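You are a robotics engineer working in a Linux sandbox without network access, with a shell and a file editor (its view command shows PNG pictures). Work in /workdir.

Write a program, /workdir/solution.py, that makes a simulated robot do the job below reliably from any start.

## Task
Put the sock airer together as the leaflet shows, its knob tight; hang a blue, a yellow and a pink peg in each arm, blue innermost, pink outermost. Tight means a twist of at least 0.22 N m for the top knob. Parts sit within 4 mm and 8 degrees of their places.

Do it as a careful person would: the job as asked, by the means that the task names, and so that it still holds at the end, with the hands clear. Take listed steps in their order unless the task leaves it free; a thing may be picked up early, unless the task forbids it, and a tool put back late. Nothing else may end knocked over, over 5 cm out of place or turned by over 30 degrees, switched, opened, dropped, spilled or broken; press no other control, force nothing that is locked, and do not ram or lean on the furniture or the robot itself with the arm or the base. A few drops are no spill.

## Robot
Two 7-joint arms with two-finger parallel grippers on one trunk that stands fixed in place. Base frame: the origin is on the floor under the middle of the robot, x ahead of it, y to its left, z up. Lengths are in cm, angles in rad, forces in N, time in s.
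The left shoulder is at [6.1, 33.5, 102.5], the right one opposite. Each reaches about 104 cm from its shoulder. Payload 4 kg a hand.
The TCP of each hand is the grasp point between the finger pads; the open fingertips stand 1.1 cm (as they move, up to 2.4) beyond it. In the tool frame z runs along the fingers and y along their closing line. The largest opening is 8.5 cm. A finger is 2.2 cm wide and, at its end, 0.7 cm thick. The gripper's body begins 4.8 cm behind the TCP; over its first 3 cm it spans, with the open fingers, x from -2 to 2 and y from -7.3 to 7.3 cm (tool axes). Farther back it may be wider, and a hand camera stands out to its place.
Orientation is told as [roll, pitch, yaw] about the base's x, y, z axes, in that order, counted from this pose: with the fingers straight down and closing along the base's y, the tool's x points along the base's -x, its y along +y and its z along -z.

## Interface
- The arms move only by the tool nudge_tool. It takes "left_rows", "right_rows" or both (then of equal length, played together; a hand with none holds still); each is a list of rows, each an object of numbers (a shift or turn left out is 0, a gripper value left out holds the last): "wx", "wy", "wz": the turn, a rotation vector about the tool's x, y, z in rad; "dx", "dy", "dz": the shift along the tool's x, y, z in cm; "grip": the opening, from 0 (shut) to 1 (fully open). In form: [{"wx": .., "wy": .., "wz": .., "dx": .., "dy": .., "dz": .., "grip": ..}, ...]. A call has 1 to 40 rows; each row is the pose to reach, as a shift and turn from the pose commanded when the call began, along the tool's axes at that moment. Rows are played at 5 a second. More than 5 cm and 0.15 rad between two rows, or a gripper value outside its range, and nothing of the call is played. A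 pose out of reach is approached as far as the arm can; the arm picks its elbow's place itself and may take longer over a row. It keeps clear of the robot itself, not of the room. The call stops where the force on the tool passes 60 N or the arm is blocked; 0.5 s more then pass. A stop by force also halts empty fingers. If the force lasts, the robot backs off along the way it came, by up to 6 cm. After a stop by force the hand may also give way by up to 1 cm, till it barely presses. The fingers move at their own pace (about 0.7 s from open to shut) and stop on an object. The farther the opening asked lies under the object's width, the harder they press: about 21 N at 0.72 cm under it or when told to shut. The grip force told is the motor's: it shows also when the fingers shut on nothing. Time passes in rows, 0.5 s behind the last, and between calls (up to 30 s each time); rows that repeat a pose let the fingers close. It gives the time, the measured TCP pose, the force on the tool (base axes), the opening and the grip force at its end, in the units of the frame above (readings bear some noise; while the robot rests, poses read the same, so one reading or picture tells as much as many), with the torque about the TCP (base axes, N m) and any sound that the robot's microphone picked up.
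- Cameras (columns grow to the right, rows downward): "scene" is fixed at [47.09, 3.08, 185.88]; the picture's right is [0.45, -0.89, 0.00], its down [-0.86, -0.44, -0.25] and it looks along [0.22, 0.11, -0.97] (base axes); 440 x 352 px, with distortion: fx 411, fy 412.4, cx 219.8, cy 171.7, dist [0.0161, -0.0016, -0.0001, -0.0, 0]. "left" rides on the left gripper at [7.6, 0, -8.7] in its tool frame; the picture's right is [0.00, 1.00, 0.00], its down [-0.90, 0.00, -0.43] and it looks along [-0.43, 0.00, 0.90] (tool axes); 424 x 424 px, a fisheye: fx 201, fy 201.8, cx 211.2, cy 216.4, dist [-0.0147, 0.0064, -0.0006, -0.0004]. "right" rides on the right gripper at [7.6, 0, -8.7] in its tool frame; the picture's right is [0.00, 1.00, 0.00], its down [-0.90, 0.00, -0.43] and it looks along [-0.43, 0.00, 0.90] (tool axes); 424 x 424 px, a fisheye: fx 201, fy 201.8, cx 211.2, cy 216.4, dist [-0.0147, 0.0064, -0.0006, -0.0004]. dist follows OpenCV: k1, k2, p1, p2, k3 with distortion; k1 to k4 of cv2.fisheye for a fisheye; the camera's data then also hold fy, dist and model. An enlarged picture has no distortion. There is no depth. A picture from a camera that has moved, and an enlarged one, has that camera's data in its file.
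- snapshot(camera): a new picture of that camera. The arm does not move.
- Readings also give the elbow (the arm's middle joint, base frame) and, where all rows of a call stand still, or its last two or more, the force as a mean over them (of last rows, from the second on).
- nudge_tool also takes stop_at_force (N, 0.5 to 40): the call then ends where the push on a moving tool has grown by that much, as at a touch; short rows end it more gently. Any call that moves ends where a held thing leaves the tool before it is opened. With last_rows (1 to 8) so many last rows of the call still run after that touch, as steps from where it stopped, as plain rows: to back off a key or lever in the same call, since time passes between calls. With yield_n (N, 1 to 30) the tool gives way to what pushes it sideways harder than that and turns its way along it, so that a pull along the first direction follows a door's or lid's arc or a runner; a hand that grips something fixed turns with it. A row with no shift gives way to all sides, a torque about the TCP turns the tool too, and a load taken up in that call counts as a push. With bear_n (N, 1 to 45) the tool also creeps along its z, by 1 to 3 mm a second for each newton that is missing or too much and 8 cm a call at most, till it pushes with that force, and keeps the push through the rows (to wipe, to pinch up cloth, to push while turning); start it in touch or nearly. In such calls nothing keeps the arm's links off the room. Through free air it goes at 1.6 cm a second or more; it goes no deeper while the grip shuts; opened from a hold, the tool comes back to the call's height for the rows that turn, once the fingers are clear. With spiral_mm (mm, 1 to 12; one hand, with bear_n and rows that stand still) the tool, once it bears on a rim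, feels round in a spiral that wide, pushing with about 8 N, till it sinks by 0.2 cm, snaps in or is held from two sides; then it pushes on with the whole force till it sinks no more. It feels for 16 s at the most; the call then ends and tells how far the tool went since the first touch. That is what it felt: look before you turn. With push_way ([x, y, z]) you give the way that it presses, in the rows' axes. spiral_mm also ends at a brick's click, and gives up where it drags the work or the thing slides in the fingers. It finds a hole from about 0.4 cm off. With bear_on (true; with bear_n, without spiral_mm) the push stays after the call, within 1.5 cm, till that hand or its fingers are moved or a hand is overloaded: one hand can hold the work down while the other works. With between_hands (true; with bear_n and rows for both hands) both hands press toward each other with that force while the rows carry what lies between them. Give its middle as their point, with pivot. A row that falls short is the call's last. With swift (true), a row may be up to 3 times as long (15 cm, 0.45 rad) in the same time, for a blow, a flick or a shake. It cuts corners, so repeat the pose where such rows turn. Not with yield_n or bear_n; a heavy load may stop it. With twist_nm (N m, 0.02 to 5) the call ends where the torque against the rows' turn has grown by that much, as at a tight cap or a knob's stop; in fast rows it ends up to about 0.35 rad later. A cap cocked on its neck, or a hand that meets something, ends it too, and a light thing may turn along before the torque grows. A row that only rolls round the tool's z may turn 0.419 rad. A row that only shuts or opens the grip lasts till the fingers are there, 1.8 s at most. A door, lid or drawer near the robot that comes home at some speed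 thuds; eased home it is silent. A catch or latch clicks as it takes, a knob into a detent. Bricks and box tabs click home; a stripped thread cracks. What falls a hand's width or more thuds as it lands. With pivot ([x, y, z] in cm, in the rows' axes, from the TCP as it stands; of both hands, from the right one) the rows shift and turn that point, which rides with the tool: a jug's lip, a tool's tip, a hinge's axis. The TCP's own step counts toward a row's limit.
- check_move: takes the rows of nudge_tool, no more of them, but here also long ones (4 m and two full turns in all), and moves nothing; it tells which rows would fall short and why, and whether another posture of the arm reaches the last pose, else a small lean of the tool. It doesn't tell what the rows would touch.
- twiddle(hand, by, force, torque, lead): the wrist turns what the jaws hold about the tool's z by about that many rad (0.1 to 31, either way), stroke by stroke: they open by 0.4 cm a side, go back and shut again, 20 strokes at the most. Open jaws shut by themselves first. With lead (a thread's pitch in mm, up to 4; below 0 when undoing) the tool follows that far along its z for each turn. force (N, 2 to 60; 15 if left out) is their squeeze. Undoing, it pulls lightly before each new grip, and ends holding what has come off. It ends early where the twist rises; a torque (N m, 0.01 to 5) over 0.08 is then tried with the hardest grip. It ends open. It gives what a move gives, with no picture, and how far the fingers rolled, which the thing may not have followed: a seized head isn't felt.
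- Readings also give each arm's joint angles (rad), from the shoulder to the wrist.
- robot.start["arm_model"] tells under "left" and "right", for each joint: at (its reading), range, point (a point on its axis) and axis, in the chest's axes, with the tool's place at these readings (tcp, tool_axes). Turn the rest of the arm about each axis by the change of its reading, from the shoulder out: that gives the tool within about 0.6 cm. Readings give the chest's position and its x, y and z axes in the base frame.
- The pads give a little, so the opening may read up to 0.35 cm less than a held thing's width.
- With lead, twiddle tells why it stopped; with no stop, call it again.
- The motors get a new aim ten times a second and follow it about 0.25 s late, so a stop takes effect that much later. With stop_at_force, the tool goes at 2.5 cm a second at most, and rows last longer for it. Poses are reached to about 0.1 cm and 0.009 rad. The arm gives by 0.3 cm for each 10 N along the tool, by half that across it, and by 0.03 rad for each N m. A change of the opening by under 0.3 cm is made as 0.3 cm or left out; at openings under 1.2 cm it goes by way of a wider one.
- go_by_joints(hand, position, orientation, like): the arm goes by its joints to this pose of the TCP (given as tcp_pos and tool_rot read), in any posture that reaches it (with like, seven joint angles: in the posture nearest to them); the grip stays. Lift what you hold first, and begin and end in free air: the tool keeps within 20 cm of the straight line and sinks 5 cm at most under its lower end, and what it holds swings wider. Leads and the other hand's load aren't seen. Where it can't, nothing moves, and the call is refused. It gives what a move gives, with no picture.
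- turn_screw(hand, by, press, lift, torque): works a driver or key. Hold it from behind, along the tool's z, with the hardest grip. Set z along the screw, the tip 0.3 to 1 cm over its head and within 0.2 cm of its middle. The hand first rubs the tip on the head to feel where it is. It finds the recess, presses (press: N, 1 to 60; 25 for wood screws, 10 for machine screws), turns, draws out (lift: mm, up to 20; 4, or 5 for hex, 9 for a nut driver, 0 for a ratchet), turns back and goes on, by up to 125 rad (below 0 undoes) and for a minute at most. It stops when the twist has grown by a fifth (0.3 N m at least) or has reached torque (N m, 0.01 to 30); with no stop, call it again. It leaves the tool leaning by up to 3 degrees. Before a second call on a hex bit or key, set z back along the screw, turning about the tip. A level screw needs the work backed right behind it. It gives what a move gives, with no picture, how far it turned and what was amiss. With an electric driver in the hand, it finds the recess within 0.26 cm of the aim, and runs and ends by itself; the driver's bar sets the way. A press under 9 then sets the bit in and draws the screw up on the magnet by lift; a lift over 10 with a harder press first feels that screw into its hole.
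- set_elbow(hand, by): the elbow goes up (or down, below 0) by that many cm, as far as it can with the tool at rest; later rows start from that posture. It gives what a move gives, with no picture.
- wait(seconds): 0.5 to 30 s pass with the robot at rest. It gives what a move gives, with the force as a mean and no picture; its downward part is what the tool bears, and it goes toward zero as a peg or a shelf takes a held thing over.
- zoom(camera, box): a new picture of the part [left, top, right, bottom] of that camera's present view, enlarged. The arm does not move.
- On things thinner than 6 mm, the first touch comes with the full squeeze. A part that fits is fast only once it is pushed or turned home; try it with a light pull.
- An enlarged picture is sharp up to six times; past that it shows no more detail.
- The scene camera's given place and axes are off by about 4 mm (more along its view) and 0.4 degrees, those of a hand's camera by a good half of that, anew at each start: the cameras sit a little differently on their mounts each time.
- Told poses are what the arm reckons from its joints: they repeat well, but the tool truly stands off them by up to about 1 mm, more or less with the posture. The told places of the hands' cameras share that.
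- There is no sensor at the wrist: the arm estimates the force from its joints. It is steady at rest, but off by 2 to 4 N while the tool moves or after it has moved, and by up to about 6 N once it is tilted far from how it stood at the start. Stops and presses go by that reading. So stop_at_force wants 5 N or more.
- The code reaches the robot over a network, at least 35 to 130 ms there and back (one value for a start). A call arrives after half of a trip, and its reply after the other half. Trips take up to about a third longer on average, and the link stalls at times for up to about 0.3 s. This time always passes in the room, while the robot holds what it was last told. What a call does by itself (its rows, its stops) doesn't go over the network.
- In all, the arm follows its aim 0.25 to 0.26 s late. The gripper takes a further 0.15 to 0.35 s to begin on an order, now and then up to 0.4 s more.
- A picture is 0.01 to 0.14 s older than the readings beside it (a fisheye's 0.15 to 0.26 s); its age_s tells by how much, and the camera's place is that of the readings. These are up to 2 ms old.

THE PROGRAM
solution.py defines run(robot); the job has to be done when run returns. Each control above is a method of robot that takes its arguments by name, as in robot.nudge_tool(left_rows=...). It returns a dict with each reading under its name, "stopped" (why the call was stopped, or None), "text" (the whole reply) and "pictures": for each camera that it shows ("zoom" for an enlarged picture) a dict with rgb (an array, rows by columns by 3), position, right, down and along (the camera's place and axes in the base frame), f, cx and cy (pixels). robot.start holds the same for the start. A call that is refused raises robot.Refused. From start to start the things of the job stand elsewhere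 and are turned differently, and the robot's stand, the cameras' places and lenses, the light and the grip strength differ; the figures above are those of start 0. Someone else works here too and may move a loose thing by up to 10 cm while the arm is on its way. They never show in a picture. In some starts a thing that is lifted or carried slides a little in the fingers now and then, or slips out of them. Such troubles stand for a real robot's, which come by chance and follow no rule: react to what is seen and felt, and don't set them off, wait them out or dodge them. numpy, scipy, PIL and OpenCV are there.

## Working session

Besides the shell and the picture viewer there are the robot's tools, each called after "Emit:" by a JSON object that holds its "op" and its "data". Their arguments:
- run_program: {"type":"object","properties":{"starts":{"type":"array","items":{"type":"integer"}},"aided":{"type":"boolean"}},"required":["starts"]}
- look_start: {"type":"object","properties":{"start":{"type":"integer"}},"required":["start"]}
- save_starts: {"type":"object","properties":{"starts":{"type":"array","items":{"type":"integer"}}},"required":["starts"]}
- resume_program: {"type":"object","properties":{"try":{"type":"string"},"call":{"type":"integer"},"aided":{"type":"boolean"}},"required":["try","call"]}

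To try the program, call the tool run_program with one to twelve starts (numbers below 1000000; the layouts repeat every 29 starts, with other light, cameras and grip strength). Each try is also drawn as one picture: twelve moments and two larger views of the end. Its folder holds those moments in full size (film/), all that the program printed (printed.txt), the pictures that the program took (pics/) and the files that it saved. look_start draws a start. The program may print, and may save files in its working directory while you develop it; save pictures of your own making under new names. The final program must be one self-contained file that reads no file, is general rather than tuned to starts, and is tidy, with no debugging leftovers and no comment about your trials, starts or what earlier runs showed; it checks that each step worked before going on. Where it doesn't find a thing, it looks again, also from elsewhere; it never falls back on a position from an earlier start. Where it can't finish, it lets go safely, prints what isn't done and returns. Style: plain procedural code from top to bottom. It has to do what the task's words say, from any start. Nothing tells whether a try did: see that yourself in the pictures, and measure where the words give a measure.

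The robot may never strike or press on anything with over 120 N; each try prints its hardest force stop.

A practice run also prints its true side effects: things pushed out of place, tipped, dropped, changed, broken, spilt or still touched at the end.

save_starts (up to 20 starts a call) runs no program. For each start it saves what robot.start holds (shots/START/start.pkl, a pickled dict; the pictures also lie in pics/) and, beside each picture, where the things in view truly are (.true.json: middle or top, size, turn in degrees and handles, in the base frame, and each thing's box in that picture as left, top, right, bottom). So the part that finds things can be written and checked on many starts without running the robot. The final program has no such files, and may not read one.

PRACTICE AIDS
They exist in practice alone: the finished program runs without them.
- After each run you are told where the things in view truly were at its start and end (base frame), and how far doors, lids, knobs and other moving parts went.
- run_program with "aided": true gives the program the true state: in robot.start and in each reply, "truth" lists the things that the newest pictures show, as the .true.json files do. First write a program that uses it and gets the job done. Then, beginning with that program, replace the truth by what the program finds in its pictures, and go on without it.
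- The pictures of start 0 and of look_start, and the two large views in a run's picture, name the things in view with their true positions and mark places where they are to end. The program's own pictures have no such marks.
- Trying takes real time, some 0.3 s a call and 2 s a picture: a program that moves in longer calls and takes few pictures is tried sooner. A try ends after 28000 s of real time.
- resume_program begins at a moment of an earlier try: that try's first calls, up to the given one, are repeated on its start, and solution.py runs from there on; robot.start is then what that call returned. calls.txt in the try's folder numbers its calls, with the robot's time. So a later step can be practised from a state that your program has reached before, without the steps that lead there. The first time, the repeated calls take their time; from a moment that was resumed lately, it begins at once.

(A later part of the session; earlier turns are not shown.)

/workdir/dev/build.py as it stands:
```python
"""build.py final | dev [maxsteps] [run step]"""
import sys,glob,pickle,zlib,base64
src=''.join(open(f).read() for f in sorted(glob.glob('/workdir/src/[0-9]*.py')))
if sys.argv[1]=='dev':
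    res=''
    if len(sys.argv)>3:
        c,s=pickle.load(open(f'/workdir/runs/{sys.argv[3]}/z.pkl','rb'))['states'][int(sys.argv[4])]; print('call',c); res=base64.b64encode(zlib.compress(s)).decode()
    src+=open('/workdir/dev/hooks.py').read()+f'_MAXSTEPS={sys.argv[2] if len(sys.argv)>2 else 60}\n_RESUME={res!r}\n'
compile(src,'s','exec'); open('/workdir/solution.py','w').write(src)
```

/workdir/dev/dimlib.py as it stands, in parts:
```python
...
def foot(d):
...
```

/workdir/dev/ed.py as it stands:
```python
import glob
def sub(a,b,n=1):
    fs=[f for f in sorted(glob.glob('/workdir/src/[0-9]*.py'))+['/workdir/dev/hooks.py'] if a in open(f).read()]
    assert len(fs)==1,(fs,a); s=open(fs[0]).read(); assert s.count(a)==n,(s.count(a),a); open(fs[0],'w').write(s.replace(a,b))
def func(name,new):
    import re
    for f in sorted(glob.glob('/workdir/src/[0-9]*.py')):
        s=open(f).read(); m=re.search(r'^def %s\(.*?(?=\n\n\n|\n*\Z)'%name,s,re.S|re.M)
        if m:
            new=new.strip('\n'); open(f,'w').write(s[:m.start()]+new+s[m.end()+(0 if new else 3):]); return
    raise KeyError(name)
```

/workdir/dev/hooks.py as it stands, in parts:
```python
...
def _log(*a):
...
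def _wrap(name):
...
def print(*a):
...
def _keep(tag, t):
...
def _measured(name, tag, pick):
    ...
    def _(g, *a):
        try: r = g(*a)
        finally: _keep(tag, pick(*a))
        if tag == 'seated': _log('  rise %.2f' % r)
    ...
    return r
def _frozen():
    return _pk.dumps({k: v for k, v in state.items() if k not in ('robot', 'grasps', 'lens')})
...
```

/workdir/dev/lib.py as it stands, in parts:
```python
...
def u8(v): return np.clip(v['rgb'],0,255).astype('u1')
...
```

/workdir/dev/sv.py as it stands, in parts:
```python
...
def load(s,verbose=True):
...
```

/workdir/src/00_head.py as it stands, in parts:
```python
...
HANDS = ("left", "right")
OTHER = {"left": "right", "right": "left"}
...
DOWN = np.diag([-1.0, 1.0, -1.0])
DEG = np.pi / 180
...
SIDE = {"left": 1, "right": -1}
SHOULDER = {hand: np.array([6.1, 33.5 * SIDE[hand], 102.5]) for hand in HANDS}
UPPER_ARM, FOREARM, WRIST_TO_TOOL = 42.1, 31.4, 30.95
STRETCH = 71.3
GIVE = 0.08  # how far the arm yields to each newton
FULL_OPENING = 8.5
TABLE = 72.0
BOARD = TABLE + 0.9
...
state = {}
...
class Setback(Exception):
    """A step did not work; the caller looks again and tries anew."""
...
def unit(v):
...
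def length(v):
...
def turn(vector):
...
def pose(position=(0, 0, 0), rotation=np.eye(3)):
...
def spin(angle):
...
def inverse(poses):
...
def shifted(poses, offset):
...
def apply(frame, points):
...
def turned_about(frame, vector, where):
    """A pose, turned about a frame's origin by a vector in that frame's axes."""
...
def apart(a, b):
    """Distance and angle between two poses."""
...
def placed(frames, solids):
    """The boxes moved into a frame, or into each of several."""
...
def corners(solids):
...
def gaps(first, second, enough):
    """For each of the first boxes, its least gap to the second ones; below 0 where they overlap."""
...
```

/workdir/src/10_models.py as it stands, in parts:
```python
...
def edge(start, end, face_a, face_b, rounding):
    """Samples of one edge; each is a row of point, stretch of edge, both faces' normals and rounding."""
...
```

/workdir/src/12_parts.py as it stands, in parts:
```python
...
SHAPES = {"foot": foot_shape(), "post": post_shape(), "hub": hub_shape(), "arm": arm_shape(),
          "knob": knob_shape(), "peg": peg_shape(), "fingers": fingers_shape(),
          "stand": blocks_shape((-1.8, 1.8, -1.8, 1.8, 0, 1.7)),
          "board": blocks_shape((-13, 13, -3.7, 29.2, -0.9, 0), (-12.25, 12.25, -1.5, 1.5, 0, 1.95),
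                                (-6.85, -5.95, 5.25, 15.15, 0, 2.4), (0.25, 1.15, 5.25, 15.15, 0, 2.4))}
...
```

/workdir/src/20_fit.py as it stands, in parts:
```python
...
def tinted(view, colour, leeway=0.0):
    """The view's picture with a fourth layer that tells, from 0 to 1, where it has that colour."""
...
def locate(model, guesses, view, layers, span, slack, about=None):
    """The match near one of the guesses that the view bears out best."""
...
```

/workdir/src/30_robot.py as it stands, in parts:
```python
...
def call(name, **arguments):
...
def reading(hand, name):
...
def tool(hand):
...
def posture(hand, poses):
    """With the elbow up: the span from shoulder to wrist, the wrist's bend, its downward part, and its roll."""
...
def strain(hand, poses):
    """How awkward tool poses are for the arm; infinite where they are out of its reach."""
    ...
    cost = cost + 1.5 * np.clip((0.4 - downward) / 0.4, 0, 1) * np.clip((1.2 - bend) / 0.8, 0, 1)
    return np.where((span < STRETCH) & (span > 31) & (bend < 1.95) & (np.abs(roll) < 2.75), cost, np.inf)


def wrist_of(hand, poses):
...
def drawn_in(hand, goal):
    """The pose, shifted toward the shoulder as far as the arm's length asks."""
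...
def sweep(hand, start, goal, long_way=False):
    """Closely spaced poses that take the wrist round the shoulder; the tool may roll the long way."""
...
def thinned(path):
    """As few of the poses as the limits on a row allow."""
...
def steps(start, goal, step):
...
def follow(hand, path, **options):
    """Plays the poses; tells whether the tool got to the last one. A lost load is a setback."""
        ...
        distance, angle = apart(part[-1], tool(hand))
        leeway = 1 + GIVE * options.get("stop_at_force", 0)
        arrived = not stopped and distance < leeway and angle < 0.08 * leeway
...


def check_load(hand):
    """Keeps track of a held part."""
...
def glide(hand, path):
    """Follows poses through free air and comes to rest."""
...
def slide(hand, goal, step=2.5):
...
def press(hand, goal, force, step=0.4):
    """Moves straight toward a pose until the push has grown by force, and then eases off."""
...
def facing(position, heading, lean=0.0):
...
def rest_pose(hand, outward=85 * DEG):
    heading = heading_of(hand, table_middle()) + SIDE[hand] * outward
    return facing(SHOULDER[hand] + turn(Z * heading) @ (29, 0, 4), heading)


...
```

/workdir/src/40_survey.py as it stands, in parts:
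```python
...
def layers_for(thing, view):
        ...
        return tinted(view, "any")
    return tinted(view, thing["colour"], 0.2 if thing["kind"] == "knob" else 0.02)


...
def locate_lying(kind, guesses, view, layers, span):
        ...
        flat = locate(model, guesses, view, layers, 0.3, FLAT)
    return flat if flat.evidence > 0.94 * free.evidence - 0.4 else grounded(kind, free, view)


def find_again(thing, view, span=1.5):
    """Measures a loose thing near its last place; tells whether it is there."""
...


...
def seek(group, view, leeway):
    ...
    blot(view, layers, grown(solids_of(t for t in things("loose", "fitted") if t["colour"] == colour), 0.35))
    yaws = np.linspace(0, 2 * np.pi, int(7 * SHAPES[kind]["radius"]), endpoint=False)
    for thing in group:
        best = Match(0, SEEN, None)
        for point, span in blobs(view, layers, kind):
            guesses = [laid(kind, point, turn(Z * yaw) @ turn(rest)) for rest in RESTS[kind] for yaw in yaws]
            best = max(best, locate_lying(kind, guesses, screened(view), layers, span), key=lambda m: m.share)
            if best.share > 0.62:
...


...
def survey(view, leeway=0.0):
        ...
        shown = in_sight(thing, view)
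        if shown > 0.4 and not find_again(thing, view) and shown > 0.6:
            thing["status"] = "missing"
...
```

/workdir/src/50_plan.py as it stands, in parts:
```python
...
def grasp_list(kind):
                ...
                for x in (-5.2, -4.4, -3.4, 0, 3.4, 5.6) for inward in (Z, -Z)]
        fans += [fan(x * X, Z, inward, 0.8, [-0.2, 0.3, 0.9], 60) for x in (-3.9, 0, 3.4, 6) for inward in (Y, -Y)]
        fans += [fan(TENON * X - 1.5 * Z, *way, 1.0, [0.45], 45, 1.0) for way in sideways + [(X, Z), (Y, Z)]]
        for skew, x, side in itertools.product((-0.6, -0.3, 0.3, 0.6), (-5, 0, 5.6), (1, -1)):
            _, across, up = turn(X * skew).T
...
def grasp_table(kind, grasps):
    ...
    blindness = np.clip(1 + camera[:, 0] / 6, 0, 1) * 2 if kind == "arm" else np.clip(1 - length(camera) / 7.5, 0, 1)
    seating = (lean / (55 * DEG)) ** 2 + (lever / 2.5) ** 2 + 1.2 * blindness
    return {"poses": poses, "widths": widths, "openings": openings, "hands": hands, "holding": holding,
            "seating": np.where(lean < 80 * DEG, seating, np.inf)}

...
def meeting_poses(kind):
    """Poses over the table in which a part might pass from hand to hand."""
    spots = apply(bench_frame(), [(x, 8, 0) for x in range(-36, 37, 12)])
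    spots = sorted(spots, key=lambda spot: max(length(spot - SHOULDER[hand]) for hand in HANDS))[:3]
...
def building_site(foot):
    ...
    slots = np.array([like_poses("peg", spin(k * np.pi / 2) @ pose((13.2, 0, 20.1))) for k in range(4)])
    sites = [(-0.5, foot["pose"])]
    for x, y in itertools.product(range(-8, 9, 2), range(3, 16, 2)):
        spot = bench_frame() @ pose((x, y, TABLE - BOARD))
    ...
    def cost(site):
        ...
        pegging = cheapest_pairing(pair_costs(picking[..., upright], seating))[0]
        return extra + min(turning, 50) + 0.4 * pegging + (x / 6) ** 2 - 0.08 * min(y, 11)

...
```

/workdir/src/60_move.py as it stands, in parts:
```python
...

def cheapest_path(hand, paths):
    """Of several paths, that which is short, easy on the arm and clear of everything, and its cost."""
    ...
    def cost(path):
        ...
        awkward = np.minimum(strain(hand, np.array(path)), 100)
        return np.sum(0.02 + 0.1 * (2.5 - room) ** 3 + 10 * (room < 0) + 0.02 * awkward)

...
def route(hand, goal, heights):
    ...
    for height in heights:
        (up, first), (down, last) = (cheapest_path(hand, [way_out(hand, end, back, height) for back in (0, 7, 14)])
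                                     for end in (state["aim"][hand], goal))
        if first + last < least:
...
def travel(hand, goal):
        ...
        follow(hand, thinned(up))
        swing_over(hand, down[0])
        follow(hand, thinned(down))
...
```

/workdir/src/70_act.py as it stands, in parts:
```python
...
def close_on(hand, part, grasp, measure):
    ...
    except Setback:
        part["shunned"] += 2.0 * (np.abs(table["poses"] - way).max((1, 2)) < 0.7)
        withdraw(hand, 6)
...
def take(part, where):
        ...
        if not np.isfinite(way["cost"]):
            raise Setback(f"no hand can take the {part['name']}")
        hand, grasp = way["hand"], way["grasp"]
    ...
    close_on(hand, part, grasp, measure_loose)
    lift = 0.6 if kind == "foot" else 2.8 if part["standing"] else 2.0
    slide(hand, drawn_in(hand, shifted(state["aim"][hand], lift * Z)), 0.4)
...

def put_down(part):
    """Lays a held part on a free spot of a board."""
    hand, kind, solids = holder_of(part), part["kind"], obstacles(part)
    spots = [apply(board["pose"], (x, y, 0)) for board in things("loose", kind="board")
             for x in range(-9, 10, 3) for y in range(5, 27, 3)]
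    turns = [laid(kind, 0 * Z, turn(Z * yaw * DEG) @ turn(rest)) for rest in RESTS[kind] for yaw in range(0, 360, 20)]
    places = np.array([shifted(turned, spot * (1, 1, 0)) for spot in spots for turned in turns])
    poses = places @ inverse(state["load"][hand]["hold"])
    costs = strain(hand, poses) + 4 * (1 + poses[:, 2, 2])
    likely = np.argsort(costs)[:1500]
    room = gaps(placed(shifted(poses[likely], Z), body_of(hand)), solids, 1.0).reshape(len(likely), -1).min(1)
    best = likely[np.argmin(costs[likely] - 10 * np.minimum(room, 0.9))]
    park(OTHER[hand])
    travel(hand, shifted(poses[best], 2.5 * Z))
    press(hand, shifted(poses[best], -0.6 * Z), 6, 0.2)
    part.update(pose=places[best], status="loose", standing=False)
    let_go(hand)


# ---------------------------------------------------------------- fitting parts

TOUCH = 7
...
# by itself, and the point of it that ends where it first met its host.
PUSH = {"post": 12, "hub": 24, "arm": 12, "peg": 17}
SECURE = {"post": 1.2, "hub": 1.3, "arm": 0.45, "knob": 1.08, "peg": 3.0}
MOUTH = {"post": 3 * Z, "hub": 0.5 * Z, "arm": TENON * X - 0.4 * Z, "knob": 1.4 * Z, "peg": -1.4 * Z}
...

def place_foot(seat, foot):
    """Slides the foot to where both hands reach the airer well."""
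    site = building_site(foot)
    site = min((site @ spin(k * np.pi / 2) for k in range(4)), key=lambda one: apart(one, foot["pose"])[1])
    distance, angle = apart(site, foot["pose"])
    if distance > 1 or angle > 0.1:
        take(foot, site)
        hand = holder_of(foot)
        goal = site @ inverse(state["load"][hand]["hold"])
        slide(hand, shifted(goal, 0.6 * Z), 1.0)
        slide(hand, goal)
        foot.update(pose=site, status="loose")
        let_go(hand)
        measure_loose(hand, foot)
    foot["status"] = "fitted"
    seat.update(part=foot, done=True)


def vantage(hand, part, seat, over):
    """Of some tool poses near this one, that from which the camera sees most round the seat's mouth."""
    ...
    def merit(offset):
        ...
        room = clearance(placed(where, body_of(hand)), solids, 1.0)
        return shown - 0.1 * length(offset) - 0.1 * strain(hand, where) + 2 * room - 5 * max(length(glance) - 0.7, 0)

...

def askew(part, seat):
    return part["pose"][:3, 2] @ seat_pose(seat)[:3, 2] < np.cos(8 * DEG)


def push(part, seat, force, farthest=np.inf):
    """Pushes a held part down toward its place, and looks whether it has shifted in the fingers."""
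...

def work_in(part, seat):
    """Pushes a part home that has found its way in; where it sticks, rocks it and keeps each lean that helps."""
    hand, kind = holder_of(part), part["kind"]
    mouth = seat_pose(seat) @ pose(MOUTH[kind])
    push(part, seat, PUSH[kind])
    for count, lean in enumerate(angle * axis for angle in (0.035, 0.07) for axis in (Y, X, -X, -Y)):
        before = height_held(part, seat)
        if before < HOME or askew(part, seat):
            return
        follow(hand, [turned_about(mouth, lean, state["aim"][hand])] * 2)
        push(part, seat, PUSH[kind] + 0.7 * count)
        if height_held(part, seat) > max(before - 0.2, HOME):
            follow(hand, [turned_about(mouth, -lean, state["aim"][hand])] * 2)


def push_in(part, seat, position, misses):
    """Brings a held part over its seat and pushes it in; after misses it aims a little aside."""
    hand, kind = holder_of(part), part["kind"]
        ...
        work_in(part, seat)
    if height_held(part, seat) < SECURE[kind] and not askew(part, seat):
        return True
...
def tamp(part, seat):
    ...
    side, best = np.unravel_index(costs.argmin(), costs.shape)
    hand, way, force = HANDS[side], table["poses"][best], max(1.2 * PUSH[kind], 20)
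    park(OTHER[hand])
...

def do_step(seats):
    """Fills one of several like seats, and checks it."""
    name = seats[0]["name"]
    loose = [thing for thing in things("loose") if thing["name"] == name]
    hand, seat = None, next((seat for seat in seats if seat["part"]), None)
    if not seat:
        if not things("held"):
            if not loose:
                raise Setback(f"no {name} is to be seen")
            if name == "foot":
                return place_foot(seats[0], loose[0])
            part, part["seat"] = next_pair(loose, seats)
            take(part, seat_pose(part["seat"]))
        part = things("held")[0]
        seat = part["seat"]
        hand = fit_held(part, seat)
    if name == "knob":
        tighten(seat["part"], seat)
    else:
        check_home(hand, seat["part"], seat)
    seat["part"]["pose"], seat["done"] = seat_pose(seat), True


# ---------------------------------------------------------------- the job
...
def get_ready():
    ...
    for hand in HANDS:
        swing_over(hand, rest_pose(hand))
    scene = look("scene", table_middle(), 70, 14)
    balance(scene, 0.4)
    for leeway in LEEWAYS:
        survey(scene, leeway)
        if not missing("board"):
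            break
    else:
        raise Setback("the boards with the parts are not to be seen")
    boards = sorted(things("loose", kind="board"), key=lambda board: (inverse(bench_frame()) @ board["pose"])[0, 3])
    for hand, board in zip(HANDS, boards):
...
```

```bash
cd /workdir && cat > /tmp/e1.py <<'E'
import sys; sys.path.insert(0,'dev')
from ed import *
sub('''    return tinted(view, thing["colour"], 0.2 if thing["kind"] == "knob" else 0.02)''','''    return tinted(view, thing["colour"], {"knob": 0.2, "arm": 0.08}.get(thing["kind"], 0.02))''')
func('find_again','''
def lying_near(kind, point, view, layers, span):
    """The best match for a thing that lies near a point in any way."""
    yaws = np.linspace(0, 2 * np.pi, int(7 * SHAPES[kind]["radius"]), endpoint=False)
    groups = [RESTS[kind]] if kind == "arm" else [[rest] for rest in RESTS[kind]]
    guesses = [[laid(kind, point, turn(Z * yaw) @ turn(rest)) for rest in rests for yaw in yaws] for rests in groups]
    return max((locate_lying(kind, some, view, layers, span) for some in guesses), key=lambda match: match.evidence)


def find_again(thing, view, thorough=False):
    """Measures a loose thing near its last place; tells whether it is there."""
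    kind, layers, view = thing["kind"], layers_for(thing, view), screened(view, thing)
    middle = apply(thing["pose"], SHAPES[kind]["middle"])
    if thing["standing"]:
        match = locate(SHAPES[kind], [thing["pose"]], view, layers, 1.5, STANDING)
    else:
        turns = {"arm": RESTS["arm"], "peg": [0 * Z, 90 * DEG * Z]}.get(kind, [0 * Z])
        match = locate_lying(kind, [thing["pose"] @ pose(rotation=turn(one)) for one in turns], view, layers, 1.5)
        if thorough and match.share < 0.6 and kind not in ("board", "foot"):
            other = lying_near(kind, middle, view, layers, 2.5)
            match = other if other.share > match.share + 0.08 and other.evidence > match.evidence else match
    moved = length(apply(match.pose, SHAPES[kind]["middle"]) - middle) > 0.7
    found = match.share > SEEN + 0.17 * moved
    if found:
        thing["pose"] = match.pose
    return found
''')
sub('''    yaws = np.linspace(0, 2 * np.pi, int(7 * SHAPES[kind]["radius"]), endpoint=False)
    for thing in group:''','''    for thing in group:''')
sub('''            guesses = [laid(kind, point, turn(Z * yaw) @ turn(rest)) for rest in RESTS[kind] for yaw in yaws]
            best = max(best, locate_lying(kind, guesses, screened(view), layers, span), key=lambda m: m.share)''','''            best = max(best, lying_near(kind, point, screened(view), layers, span), key=lambda match: match.share)''')
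sub('not find_again(thing, view) and shown','not find_again(thing, view, True) and shown')
E
python /tmp/e1.py; cat > dev/t9.py <<'E'
from lib import *
import lib
_ll=lib.locate_lying
def ll(kind,g,view,*a):
    m=_ll(kind,g,view,*a); OUT.append('%s(%d) %.2f/%.0f t%.0f z%.1f'%(kind,len(g),m.share,m.evidence,np.arccos(np.clip(m.pose[2,2],-1,1))/DEG,m.pose[2,3])); return m
lib.locate_lying=ll
ims=[]
for f in sys.argv[1:]:
    view,s=pickle.load(open(f,'rb')); state.update(pickle.loads(s)); view.pop('chroma'); view['rgb']=view['rgb'].astype('f4')
    OUT=[]; before=[t['name'] for t in things('missing')]; t0=time.time(); survey(view)
    print(f[8:],view['camera'],before,'->',[t['name'] for t in things('missing')],'%.0fs'%(time.time()-t0),'\n   ',' | '.join(OUT))
E
cd dev; export OMP_NUM_THREADS=1 OPENBLAS_NUM_THREADS=1; python t9.py ../runs/021_*/s*.pkl
```

```text
021_start35/s191.pkl scene ['pink peg'] -> ['pink peg'] 25s 
    board(1) 0.89/103 t0 z72.9 | board(1) 0.67/65 t0 z72.9 | peg(21) 0.27/-2 t85 z73.2 | peg(21) 0.37/0 t100 z73.2 | peg(21) 0.26/-1 t160 z72.6 | peg(21) 0.34/-0 t68 z74.8 | peg(21) 0.35/-0 t68 z75.0 | peg(21) 0.30/-0 t171 z72.2
021_start35/s192.pkl left ['pink peg'] -> ['pink peg'] 4s 
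    board(1) 0.65/56 t0 z72.9 | peg(21) 0.31/-1 t99 z73.0 | peg(21) 0.27/-2 t90 z73.9 | peg(21) 0.22/-2 t180 z72.9
021_start35/s2.pkl left ['arm'] -> ['arm'] 4s 
    board(1) 0.65/62 t0 z72.9 | arm(8) 0.82/30 t6 z74.0
021_start35/s3.pkl right ['arm'] -> ['arm'] 6s 
    board(1) 0.75/79 t0 z72.9 | hub(1) 0.71/8 t89 z74.1 | arm(8) 0.95/28 t1 z75.7 | arm(8) 0.81/25 t2 z75.8 | knob(1) 0.81/9 t0 z72.9
021_start40/s186.pkl scene ['pink peg'] -> ['pink peg'] 8s 
    board(1) 0.77/94 t0 z72.9 | board(1) 0.75/65 t0 z72.9
021_start40/s187.pkl left ['pink peg'] -> ['pink peg'] 1s 
    board(1) 0.84/101 t0 z72.9
021_start40/s188.pkl left ['pink peg'] -> ['pink peg'] 1s 
    board(1) 0.79/68 t0 z72.9
021_start40/s189.pkl left ['pink peg'] -> ['pink peg'] 3s 
    board(1) 0.80/55 t0 z72.9
021_start40/s190.pkl left ['pink peg'] -> ['pink peg'] 1s 
    
021_start40/s191.pkl right ['pink peg'] -> ['pink peg'] 1s 
    board(1) 0.69/65 t0 z72.9
021_start40/s192.pkl right ['pink peg'] -> ['pink peg'] 1s 
    board(1) 0.76/50 t0 z72.9
021_start40/s193.pkl right ['pink peg'] -> ['pink peg'] 4s 
    board(1) 0.60/38 t0 z72.9
021_start40/s194.pkl right ['pink peg'] -> ['pink peg'] 1s 
    
021_start56/s1.pkl scene ['board', 'board', 'foot', 'post', 'hub', 'blue peg', 'blue peg', 'blue peg', 'blue peg', 'yellow peg', 'yellow peg', 'yellow peg', 'yellow peg', 'pink peg', 'pink peg', 'pink peg', 'pink peg', 'arm', 'arm', 'arm', 'arm', 'knob'] -> ['board', 'board', 'foot', 'post', 'hub', 'blue peg', 'blue peg', 'blue peg', 'blue peg', 'yellow peg', 'yellow peg', 'yellow peg', 'yellow peg', 'pink peg', 'pink peg', 'pink peg', 'pink peg', 'arm', 'arm', 'arm', 'arm', 'knob'] 18s 
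    board(147) 0.14/-42 t0 z72.9 | board(147) 0.09/-51 t0 z72.9 | board(147) 0.25/-27 t0 z72.9 | board(147) 0.16/-47 t0 z72.9
021_start56/s2.pkl scene ['board', 'board', 'foot', 'post', 'hub', 'blue peg', 'blue peg', 'blue peg', 'blue peg', 'yellow peg', 'yellow peg', 'yellow peg', 'yellow peg', 'pink peg', 'pink peg', 'pink peg', 'pink peg', 'arm', 'arm', 'arm', 'arm', 'knob'] -> ['board', 'board', 'foot', 'post', 'hub', 'blue peg', 'blue peg', 'blue peg', 'blue peg', 'yellow peg', 'yellow peg', 'yellow peg', 'yellow peg', 'pink peg', 'pink peg', 'pink peg', 'pink peg', 'arm', 'arm', 'arm', 'arm', 'knob'] 16s 
    board(147) 0.14/-42 t0 z72.9 | board(147) 0.09/-51 t0 z72.9 | board(147) 0.25/-27 t0 z72.9 | board(147) 0.16/-47 t0 z72.9
```

```bash
cd /workdir/dev && cat > /tmp/t.py <<'E'
import sys; sys.path.insert(0,'/workdir/dev')
from lib import *
view,s=pickle.load(open('../runs/021_start56/s1.pkl','rb')); state.update(pickle.loads(s)); view.pop('chroma'); view['rgb']=view['rgb'].astype('f4')
print(state['gains'])
ims=[u8(view)]+[np.dstack([(tinted(view,'brown',l)[...,3]*255).astype('u1')]*3) for l in (0,0.06,-0.05)]
ims=[cv2.resize(i,(650,650),interpolation=cv2.INTER_AREA) for i in ims]
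cv2.imwrite('../pics/a.png',np.vstack([np.hstack(ims[:2]),np.hstack(ims[2:])])[...,::-1])
E
python /tmp/t.py
```

```text
{'scene': array([0.991, 1.   , 0.982], dtype=float32), 'left': array([1., 1., 1.], dtype=float32), 'right': array([1., 1., 1.], dtype=float32)}
```

View /workdir/pics/a.png

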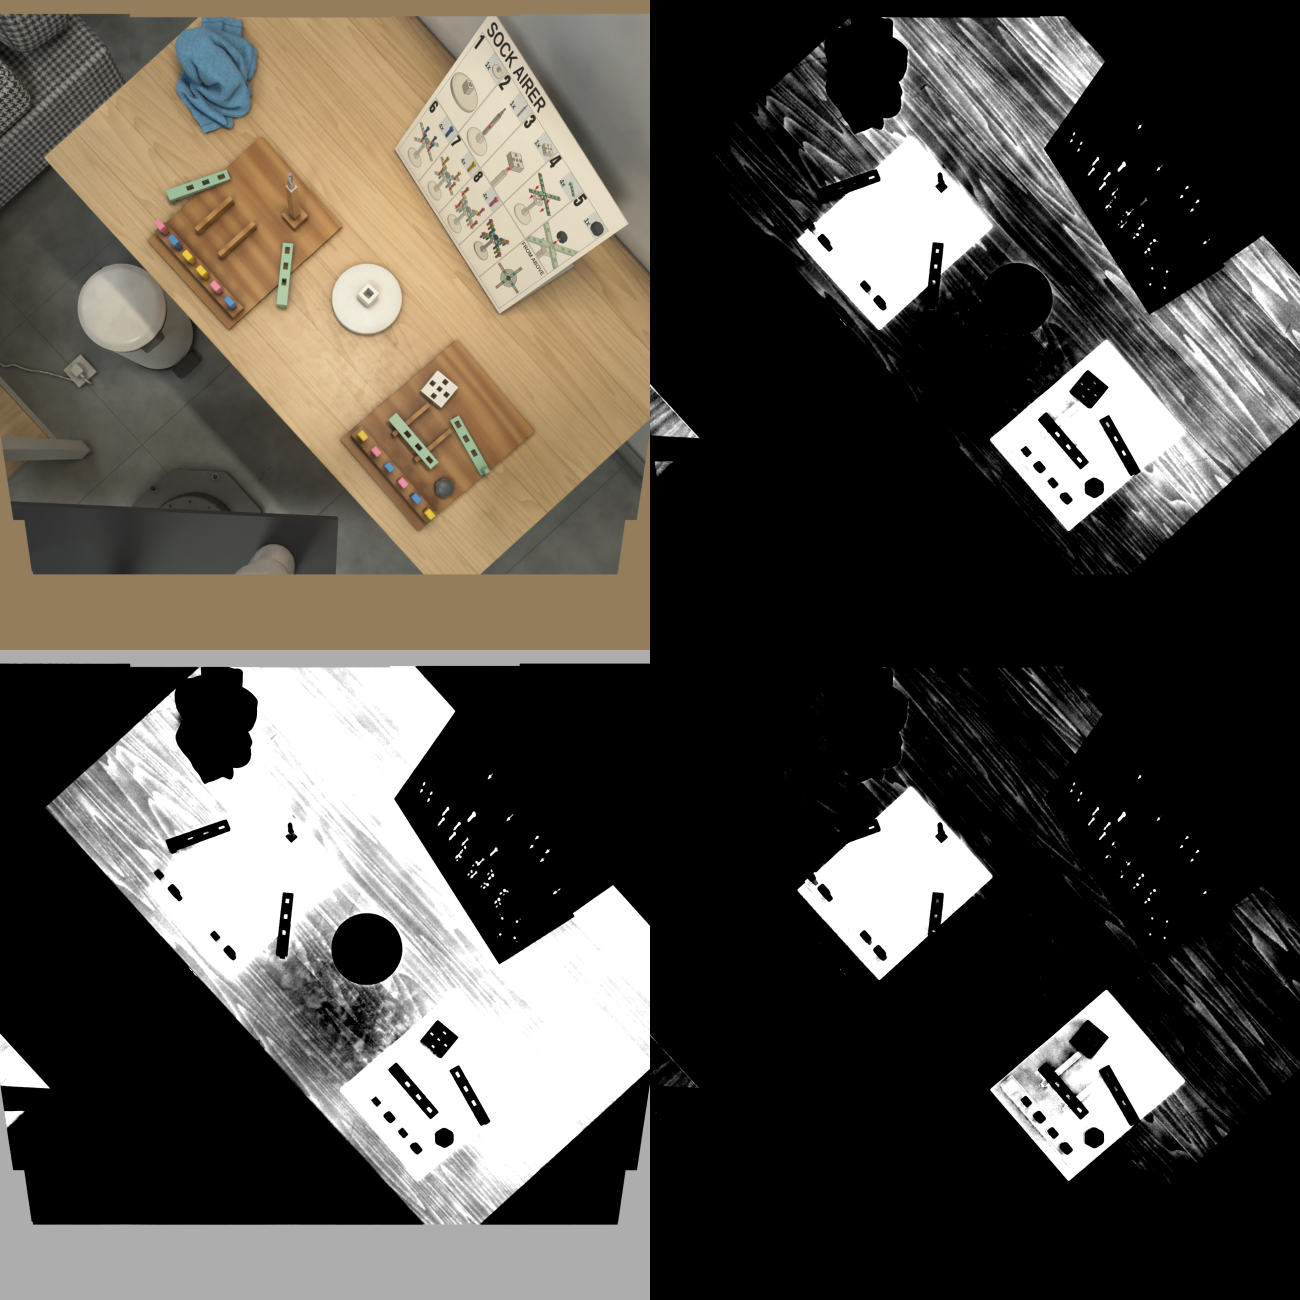

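```bash
cd /workdir && cat > /tmp/e2.py <<'E'
import sys; sys.path.insert(0,'dev')
from ed import *
# survey
sub('''    return flat if flat.evidence > 0.94 * free.evidence - 0.4 else grounded(kind, free, view)''',
'''    sunk = corners(placed(free.pose, model["solids"]))[..., 2].min() < TABLE - 0.01 * apart(view["pose"], free.pose)[0]
    return flat if sunk or flat.evidence > 0.94 * free.evidence - 0.4 else grounded(kind, free, view)''')
sub('''        if thorough and match.share < 0.6 and kind not in ("board", "foot"):
            other = lying_near(kind, middle, view, layers, 2.5)
            match = other if other.share > match.share + 0.08 and other.evidence > match.evidence else match
''','''        if thorough and kind not in ("board", "foot") and (kind != "arm" or match.share < 0.6):
            other = lying_near(kind, middle, view, layers, 2.5)
            match = other if other.evidence > 1.1 * match.evidence + 0.5 else match
''')
sub('''    for leeway in LEEWAYS:
        survey(scene, leeway)
        if not missing("board"):
            break
    else:
        raise Setback("the boards with the parts are not to be seen")
''','''    for leeway in (0, -0.04, 0.04, -0.08, 0.08, -0.12):
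        seek(missing("board"), scene, leeway)
        if not missing("board"):
            break
    else:
        raise Setback("the boards with the parts are not to be seen")
    survey(scene)
''')
# kinematics
sub('''    return np.where((span < STRETCH) & (span > 31) & (bend < 1.95) & (np.abs(roll) < 2.75), cost, np.inf)''',
'''    # An upper arm that stands upright may flip over backward.
    cost = cost + (np.maximum(FOREARM + 7 - length(wrist_of(hand, poses) - UPPER_ARM * Z), 0) / 4) ** 2
    return np.where((span < STRETCH) & (span > 31) & (bend < 1.95) & (np.abs(roll) < 2.85), cost, np.inf)''')
func('swing_over','''
def plain_joints(hand, goal):
    """Roughly the joint angles that reach a pose with the elbow up and the wrist unwound."""
    wrist, (span, bend, downward, roll) = wrist_of(hand, goal), posture(hand, goal)
    elbow = np.arccos(np.clip((span ** 2 - UPPER_ARM ** 2 - FOREARM ** 2) / (2 * UPPER_ARM * FOREARM), -1, 1))
    lift = np.arccos(wrist[2] / span) - np.arcsin(FOREARM * np.sin(elbow) / span)
    return np.array([-SIDE[hand] * np.arctan2(wrist[1], wrist[0]), lift, 0, elbow,
                     0, np.copysign(bend, downward + 0.1), SIDE[hand] * roll])


def is_contorted(hand):
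    off = np.abs(reading(hand, "joint angles") - plain_joints(hand, tool(hand)))
    return (off[::2] > (1.5, 1.5, 2.3, 2.3)).any()


def swing_over(hand, goal):
    """Goes to a pose by the joints, into the plain posture; tells whether the robot found a way."""
    angles = Rotation.from_matrix(goal[:3, :3] @ DOWN).as_euler("xyz")
    try:
        call("go_by_joints", hand=hand, position=goal[:3, 3].tolist(), orientation=angles.tolist(),
             like=plain_joints(hand, goal).tolist())
    except Setback:
        return False
    call("wait", seconds=0.5)
    state["aim"][hand] = tool(hand)
    check_load(hand)
    return True
''')
sub('turn(Z * heading) @ (29, 0, 4)','turn(Z * heading) @ (38, 0, 4)')
sub('''        leeway = 1 + GIVE * options.get("stop_at_force", 0)''','''        leeway = 1 + GIVE * (options.get("stop_at_force", 0) + FOOT_WEIGHT * len(things("held", kind="foot")))''')
sub('''FULL_OPENING = 8.5''','''FOOT_WEIGHT = 15
FULL_OPENING = 8.5''')
# moving
sub('''        return np.sum(0.02 + 0.1 * (2.5 - room) ** 3 + 10 * (room < 0) + 0.02 * awkward)''',
'''        risk = exposure(np.array(path)) if state["load"][hand] else 0
        return np.sum(0.02 + 0.1 * (2.5 - room) ** 3 + 10 * (room < 0) + 0.02 * awkward + 0.3 * risk)''')
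sub('''def cheapest_path(''','''def exposure(poses):
    """How likely a part that slips out of the fingers at these poses is to go over the table's edge."""
    places = apply(inverse(bench_frame()), poses[..., :3, 3])
    return np.clip(1 - (places[..., 1] + 6) / (4 + 0.5 * np.abs(places[..., 2])), 0, 1) ** 2


def cheapest_path(''')
func('way_out','''
def ways_out(hand, start, height):
    """Paths that back off, along the tool or away from the table's edge, and then rise to a height."""
    offsets = [-back * start[:3, 2] for back in (0, 7, 14)]
    if state["load"][hand]:
        offsets += [inward * bench_frame()[:3, 1] + 1.5 * Z for inward in (5, 10)]
    bends = [drawn_in(hand, shifted(start, offset)) for offset in offsets]
    tops = [drawn_in(hand, shifted(bend, Z * max(height - bend[2, 3], 0))) for bend in bends]
    return [[start] + steps(start, bend, 1) + steps(bend, top, 1) for bend, top in zip(bends, tops)]
''')
sub('''(cheapest_path(hand, [way_out(hand, end, back, height) for back in (0, 7, 14)])
                                     for end in (state["aim"][hand], goal))''','''(cheapest_path(hand, ways_out(hand, end, height))
                                     for end in (state["aim"][hand], goal))''')
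func('travel','''
def travel_by_joints(hand, goal):
    """Rises, swings over and comes down again; tells whether that worked."""
    up, _, down = route(hand, goal, HEIGHTS[-1:])
    follow(hand, thinned(up))
    across = swing_over(hand, down[0])
    if not across and swing_over(hand, shifted(rest_pose(hand, 45 * DEG), 6 * Z)):
        across = swing_over(hand, down[0])
    return across and follow(hand, thinned(down))


def travel_by_rows(hand, goal):
    up, across, down = route(hand, goal, HEIGHTS)
    rows = sum((thinned(leg) + leg[-1:] for leg in (up, across, down) if len(leg) > 3 or leg is across), [])
    within_reach = np.isfinite(strain(hand, np.array(across)))
    return within_reach[within_reach[:15].argmax():].all() and follow(hand, rows)


def travel(hand, goal):
    """Takes the tool to a pose; an arm that is contorted, or can't follow the way there, goes by its joints."""
    ways = (travel_by_joints, travel_by_rows) if is_contorted(hand) else (travel_by_rows, travel_by_joints)
    if not any(way(hand, goal) for way in ways):
        raise Setback(f"the {hand} hand did not get where it was sent")
    slide(hand, goal)
''')
# planning
sub('''    seating = (lean / (55 * DEG)) ** 2 + (lever / 2.5) ** 2 + 1.2 * blindness
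''','''    seating = (lean / (55 * DEG)) ** 2 + (lever / 2.5) ** 2 + (1.8 if kind == "peg" else 1.2) * blindness
    by_the_shank = (kind == "peg") & (widths < 1.5) & (points[:, 95, 2] < -2)
''')
sub('''(widths < 1.5) & (points''','''(points''')
sub('''np.where(lean < 80 * DEG, seating, np.inf)}''','''np.where((lean < 80 * DEG) & ~by_the_shank, seating, np.inf)}''')
sub('''        fans += [fan(x * X, Z, inward, 0.8,''','''        fans += [fan(x * X, Y, inward, 2.2, [0.2, 0.5], 30, 0.7, 0.5) for x in range(-6, 7) for inward in (Z, -Z)]
        fans += [fan(x * X, Z, inward, 0.8,''')
sub('(-5, 0, 5.6), (1, -1))','(-5.8, -4.6, 0, 5.6), (1, -1))')
sub('[(x, 8, 0) for x in range(-36, 37, 12)]','[(x, 12, 0) for x in range(-36, 37, 12)]')
sub('''        return extra + min(turning, 50) + 0.4 * pegging + (x / 6) ** 2 - 0.08 * min(y, 11)''',
'''        arming = np.min([strain(hand, where @ on_arms) for hand in HANDS], (0, 2), initial=6).sum()
        return extra + min(turning, 50) + 0.4 * pegging + 0.25 * arming + (x / 6) ** 2 - 0.13 * y''')
sub('''    sites = [(-0.5, foot["pose"])]
''','''    on_arms = np.array([[spin(k * np.pi / 2) @ facing((2.8, 0, 23), np.pi, lean * DEG) for lean in (-30, 0, 30)]
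                        for k in range(4)])
    sites = [(-0.5, foot["pose"])]
''')
# acting
sub('''part["shunned"] += 2.0 *''','''part["shunned"] += 4.0 *''')
sub('''            raise Setback(f"no hand can take the {part['name']}")''','''            overlook(min(HANDS, key=lambda one: length(planned[:3, 3] - SHOULDER[one])), planned[:3, 3])
            raise Setback(f"no hand can take the {part['name']}")''')
sub('''    lift = 0.6 if kind == "foot" else 2.8 if part["standing"] else 2.0''','''    lift = 2.8 if part["standing"] or kind == "foot" else 2.0''')
func('put_down','''
def put_down(part):
    """Lowers a held part onto a free spot of a board, as flat as may be, and lets it go."""
    hand, solids = holder_of(part), obstacles(part)
    body, middle = body_of(hand), state["load"][hand]["hold"] @ pose(SHAPES[part["kind"]]["middle"])
    turns = [facing(0 * Z, heading * DEG, lean * DEG) @ spin(roll * DEG)
             for heading in range(0, 360, 30) for lean in (0, 25, 50) for roll in range(0, 360 if lean else 1, 90)]
    turns = np.array([shifted(one, Z * (BOARD - corners(placed(one, body))[..., 2].min())) for one in turns])
    poses = np.concatenate([shifted(turns, apply(board["pose"], (x, y, 0)) * (1, 1, 0))
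                            for board in state["things"][:2] for x in range(-9, 10, 3) for y in range(9, 25, 3)])
    costs = strain(hand, poses) + (poses @ middle)[:, 2, 3] + poses[:, 2, 2]
    likely = np.argsort(costs)[:1500]
    upright = solids[corners(solids)[..., 2].max(1) > BOARD + 0.1]
    room = gaps(placed(poses[likely], body), upright, 4.0).reshape(len(likely), -1).min(1)
    best = poses[likely[np.argmin(costs[likely] + 0.6 * (4 - room) ** 2)]]
    park(OTHER[hand])
    travel(hand, shifted(best, 3 * Z))
    press(hand, shifted(best, -1.2 * Z), 6, 0.2)
    lose(part)
    let_go(hand, 3.0)
''')
sub('''PUSH = {"post": 12, "hub": 24, "arm": 12, "peg": 17}
SECURE = {"post": 1.2, "hub": 1.3, "arm": 0.45, "knob": 1.08, "peg": 3.0}''','''PUSH = {"post": 14, "hub": 24, "arm": 12, "blue peg": 17, "yellow peg": 17, "pink peg": 14}
SECURE = {"post": 1.2, "hub": 1.3, "arm": 0.9, "knob": 1.08, "peg": 3.5}''')
func('place_foot','''
def place_foot(seat, foot):
    """Sets the foot where both hands reach the airer well."""
    site = building_site(foot)
    site = min((site @ spin(k * np.pi / 2) for k in range(4)), key=lambda one: apart(one, foot["pose"])[1])
    distance, angle = apart(site, foot["pose"])
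    if foot["status"] == "loose" and (distance > 1 or angle > 0.1):
        take(foot, site)
    if foot["status"] == "held":
        hand = holder_of(foot)
        goal = site @ inverse(state["load"][hand]["hold"])
        slide(hand, shifted(goal, 1.5 * Z), 1.0)
        slide(hand, shifted(goal, -GIVE * FOOT_WEIGHT * Z), 0.25)
        foot.update(pose=site, status="loose")
        let_go(hand)
        measure_loose(hand, foot)
    foot["status"] = "fitted"
    seat.update(part=foot, done=True)
''')
sub('''    sites = [(-0.5, foot["pose"])]
''','''    sites = [(-0.5, laid("foot", foot["pose"][:3, 3], levelled("foot", foot["pose"])[:3, :3]))]
''')
sub('''        return shown - 0.1 * length(offset) - 0.1 * strain(hand, where) + 2 * room - 5 * max(length(glance) - 0.7, 0)''',
'''        trouble = 0.1 * length(offset) + 0.1 * strain(hand, where) + exposure(where)
        return shown + 2 * room - trouble - 5 * max(length(glance) - 0.7, 0)''')
func('askew','''
def askew(part, seat):
    """Whether a part leans too much to be in its seat; a peg's lean is hard to see from above."""
    return part["pose"][:3, 2] @ seat_pose(seat)[:3, 2] < np.cos((30 if part["kind"] == "peg" else 8) * DEG)
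''')
func('work_in','''
def work_in(part, seat):
    """Pushes a part home that has found its way in; where it sticks, rocks it and keeps each lean that helps."""
    hand, force = holder_of(part), PUSH[part["name"]]
    mouth, began = seat_pose(seat) @ pose(MOUTH[part["kind"]]), tool(hand)[:3, 3]
    push(part, seat, force)
    for count, lean in enumerate(angle * axis for angle in (0.035, 0.07) for axis in (Y, X, -X, -Y)):
        before = height_held(part, seat)
        if before < HOME or askew(part, seat):
            return
        drift = (tool(hand)[:3, 3] - began) * (1, 1, 0)
        aim = shifted(state["aim"][hand], -unit(drift) * max(length(drift) - 0.8, 0))
        follow(hand, [turned_about(mouth, lean, aim)] * 2)
        push(part, seat, force + 0.5 * count)
        if height_held(part, seat) > max(before - 0.2, HOME):
            follow(hand, [turned_about(mouth, -lean, state["aim"][hand])] * 2)
''')
sub('''    if height_held(part, seat) < SECURE[kind] and not askew(part, seat):''','''    if -0.7 < height_held(part, seat) < SECURE[kind] and not askew(part, seat):''')
sub('''max(1.2 * PUSH[kind], 20)''','''1.25 * PUSH[part["name"]]''')
func('do_step','''
def do_step(seats):
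    """Fills one of several like seats, and checks it."""
    name = seats[0]["name"]
    parts = things("held") or [thing for thing in things("loose") if thing["name"] == name]
    hand, seat = None, next((seat for seat in seats if seat["part"]), None)
    if not seat and not parts:
        raise Setback(f"no {name} is to be seen")
    if name == "foot":
        return place_foot(seats[0], parts[0])
    if not seat:
        part = parts[0]
        if part["status"] == "loose":
            part, part["seat"] = next_pair(parts, seats)
            take(part, seat_pose(part["seat"]))
        seat = part["seat"]
        hand = fit_held(part, seat)
    if name == "knob":
        tighten(seat["part"], seat)
    else:
        check_home(hand, seat["part"], seat)
    seat["part"]["pose"], seat["done"] = seat_pose(seat), True
''')
sub('''        let_go(hand)
        if tight and''','''        let_go(hand)
        slide(hand, state["aim"][hand] @ spin(-0.6 * SIDE[hand] * reading(hand, "joint angles")[6]))
        if tight and''')
sub('''        swing_over(hand, rest_pose(hand))
''','''        if not swing_over(hand, rest_pose(hand)):
            glide(hand, thinned(sweep(hand, state["aim"][hand], rest_pose(hand))))
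''')
# hooks
sub('''        try: r = g(*a)
        finally: _keep(tag, pick(*a))''','''        t = pick(*a)
        try: r = g(*a)
        finally: _keep(tag, t)''')
sub('''def _frozen():''','''@_wrap('is_contorted')
def _(g, h):
    r = g(h)
    if r: _log('  CONTORTED', h, reading(h, 'joint angles'), plain_joints(h, tool(h)))
    return r
def _frozen():''')
E
python /tmp/e2.py && python dev/build.py dev && cd dev && export OMP_NUM_THREADS=1 OPENBLAS_NUM_THREADS=1 && ls /tmp/things* | tr '\n' ' ' && (python t9.py ../runs/021_start35/s3.pkl; python pl.py 28 27 3 6 11 13 & python pl.py 15 16 17 19 23 8; wait)
```

```text
/tmp/things11.pkl /tmp/things13.pkl /tmp/things15.pkl /tmp/things16.pkl /tmp/things17.pkl /tmp/things19.pkl /tmp/things23.pkl /tmp/things27.pkl /tmp/things28.pkl /tmp/things3.pkl /tmp/things6.pkl /tmp/things8.pkl 021_start35/s3.pkl right ['arm'] -> ['arm'] 10s 
    board(1) 0.75/79 t0 z72.9 | hub(1) 0.56/4 t90 z74.8 | hub(28) 0.88/28 t0 z74.0 | hub(28) 0.52/8 t97 z75.8 | arm(8) 0.95/28 t1 z75.7 | arm(8) 0.81/25 t2 z75.8 | knob(1) 0.81/9 t0 z72.9 | knob(15) 0.81/9 t0 z72.9 | knob(15) 0.50/3 t101 z75.2 | knob(15) 0.77/9 t177 z74.5
{'foot': 28, 'post': 452, 'hub': 472, 'arm': 2916, 'knob': 264, 'peg': 270} 1.2822515964508057
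28 site [66.596 12.021] [0. 3.] 33: fo:L0.6/15 po:L1.6/30 hu:R1.9/30 ar(-13):L1.8/5 ar(-16):L7.1/19 ar(-9):R*12.9/50 ar(-7):L12.5/35 kn:R2.7/30 bl:L0.8/0 bl:R1.9/15 bl:L1.9/15 bl:L2.5/30 ye:L0.7/0 ye:R1.9/15 ye:L2.0/30 ye:L2.3/15 pi:L0.7/0 pi:R1.0/0 pi:L2.1/30 pi:L3.0/30 7s
27 site [ 64.154 -49.746] [-2.761 21.704] 51: fo:R0.0/0 po:R1.2/30 hu:R0.1/0 ar(-13):R1.9/1 ar(2):R3.9/3 ar(-4):R*13.2/16 ar(-5):R*21.2/42 kn:R0.9/0 bl:R0.6/0 bl:R0.8/0 bl:R1.1/0 bl:R1.6/15 ye:R0.8/0 ye:R0.8/0 ye:R1.3/0 ye:R2.7/30 pi:R0.6/0 pi:R0.9/0 pi:R2.1/15 pi:R2.9/30 6s
3 site [ 57.445 -42.363] [-2.074 12.317] 46: fo:R0.0/0 po:R1.3/30 hu:R0.1/1 ar(-15):R2.7/17 ar(-13):R1.5/3 ar(6):R*13.0/15 ar(-8):R11.1/21 kn:R0.9/0 bl:R0.6/0 bl:R0.7/0 bl:R0.9/15 bl:R1.6/15 ye:R0.7/0 ye:R0.7/0 ye:R0.9/0 ye:R1.3/0 pi:R0.6/0 pi:R0.9/0 pi:R0.9/15 pi:R2.2/15 6s
6 site [45.788 56.955] [-0. 15.] 79: fo:L0.1/0 po:L0.1/0 hu:L0.8/15 ar(-13):L1.5/1 ar(-13):L2.3/10 ar(-15):L2.5/21 ar(-15):L3.2/16 kn:L1.3/0 bl:L0.6/0 bl:L0.6/0 bl:L0.6/0 bl:L0.7/0 ye:L0.6/0 ye:L0.6/0 ye:L0.7/0 ye:L0.7/0 pi:L0.6/0 pi:L0.7/0 pi:L0.7/0 pi:L0.7/0 4s
11 site [60.844 12.397] [-0.  3.] 74: fo:L1.4/30 po:L1.4/15 hu:R1.0/8 ar(-15):L2.7/3 ar(-14):L3.5/11 ar(-10):R3.8/14 ar(-1):L4.9/17 kn:R2.0/15 bl:L0.9/0 bl:L0.9/0 bl:L1.7/15 bl:R1.7/30 ye:L0.9/0 ye:R1.1/0 ye:R1.8/30 ye:L1.8/15 pi:L0.7/0 pi:R0.8/0 pi:L0.9/0 pi:L1.9/15 5s
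13 site [65.629 17.498] [0. 7.] 31: fo:L0.7/15 po:L1.5/15 hu:R1.8/30 ar(-13):L3.1/14 ar(-10):L3.2/13 ar(-10):R4.5/28 ar(-15):R*10.6/20 kn:R2.9/30 bl:L0.7/0 bl:L0.9/0 bl:L1.7/15 bl:L2.3/15 ye:L0.7/0 ye:L0.7/0 ye:L1.8/15 ye:L2.8/30 pi:L0.7/0 pi:L0.8/0 pi:L2.1/30 pi:L2.4/15 5s
{'foot': 28, 'post': 452, 'hub': 472, 'arm': 2916, 'knob': 264, 'peg': 270} 1.0372376441955566
15 site [66.516 22.448] [0. 3.] 42: fo:L0.7/15 po:L1.6/30 hu:L3.5/45 ar(1):L3.9/7 ar(-6):R5.4/38 ar(-6):R6.3/46 ar(15):L*12.4/24 kn:R4.3/45 bl:L0.7/0 bl:L0.7/0 bl:L1.9/15 bl:L2.4/30 ye:L0.7/0 ye:L0.7/0 ye:L1.8/15 ye:L2.9/30 pi:L0.7/0 pi:L0.8/0 pi:L2.3/30 pi:L2.3/15 7s
16 site [60.775 14.481] [0. 3.] 75: fo:L1.0/30 po:L1.2/15 hu:R1.8/30 ar(-13):L1.5/7 ar(-13):L2.3/6 ar(-10):R3.4/13 ar(-1):R*10.8/15 kn:R2.1/15 bl:L0.7/0 bl:L1.0/0 bl:L1.7/15 bl:R1.9/15 ye:L0.9/0 ye:R1.4/0 ye:L1.8/15 ye:R1.9/30 pi:L0.7/0 pi:R0.8/0 pi:L0.9/0 pi:L1.9/15 6s
17 site [65.068 18.481] [-1.347  5.352] 40: fo:L0.0/0 po:L1.6/30 hu:R1.7/30 ar(-13):L2.1/1 ar(-15):L4.0/16 ar(-10):L4.2/14 ar(-15):R*9.8/40 kn:R2.6/30 bl:L0.8/0 bl:L0.8/0 bl:L1.6/15 bl:L2.3/30 ye:L0.8/0 ye:L0.8/0 ye:L1.7/15 ye:L2.6/30 pi:L0.8/0 pi:L0.8/0 pi:L2.1/15 pi:L2.2/15 6s
19 site [49.888 53.526] [ 0. 15.] 75: fo:L0.0/0 po:L0.1/0 hu:L0.6/1 ar(-13):L1.9/2 ar(-10):L2.8/12 ar(-15):L2.8/16 ar(-13):R*11.2/15 kn:L2.1/15 bl:L0.6/0 bl:L0.6/0 bl:L0.6/0 bl:L0.9/0 ye:L0.7/0 ye:L0.7/0 ye:L0.7/0 ye:L0.8/0 pi:L0.6/0 pi:L0.6/0 pi:L0.7/0 pi:L0.8/0 5s
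23 site [63.263 12.723] [0.094 5.711] 9: fo:L0.0/0 po:L0.8/15 hu:R1.9/30 ar(-17):L3.8/31 ar(-10):R3.2/31 ar(-15):L*11.2/30 ar(-15):L*9.0/35 kn:R2.7/30 bl:L0.7/0 bl:L0.8/0 bl:L1.9/15 bl:R2.2/30 ye:L0.7/0 ye:L0.7/0 ye:L1.7/15 ye:R2.0/30 pi:L0.7/0 pi:L0.7/0 pi:R1.9/30 pi:L2.2/15 5s
8 site [61.535 13.064] [0. 3.] 77: fo:L0.8/15 po:L1.0/15 hu:R1.3/15 ar(-13):L1.5/11 ar(-6):R4.3/34 ar(-15):L*10.3/0 ar(-15):R*12.4/17 kn:R2.6/30 bl:L0.8/0 bl:L1.0/0 bl:R1.8/30 bl:L2.3/15 ye:L0.8/0 ye:R1.4/0 ye:L1.5/0 ye:L1.9/15 pi:L0.7/0 pi:R0.9/0 pi:L0.9/0 pi:L2.1/15 5s
```

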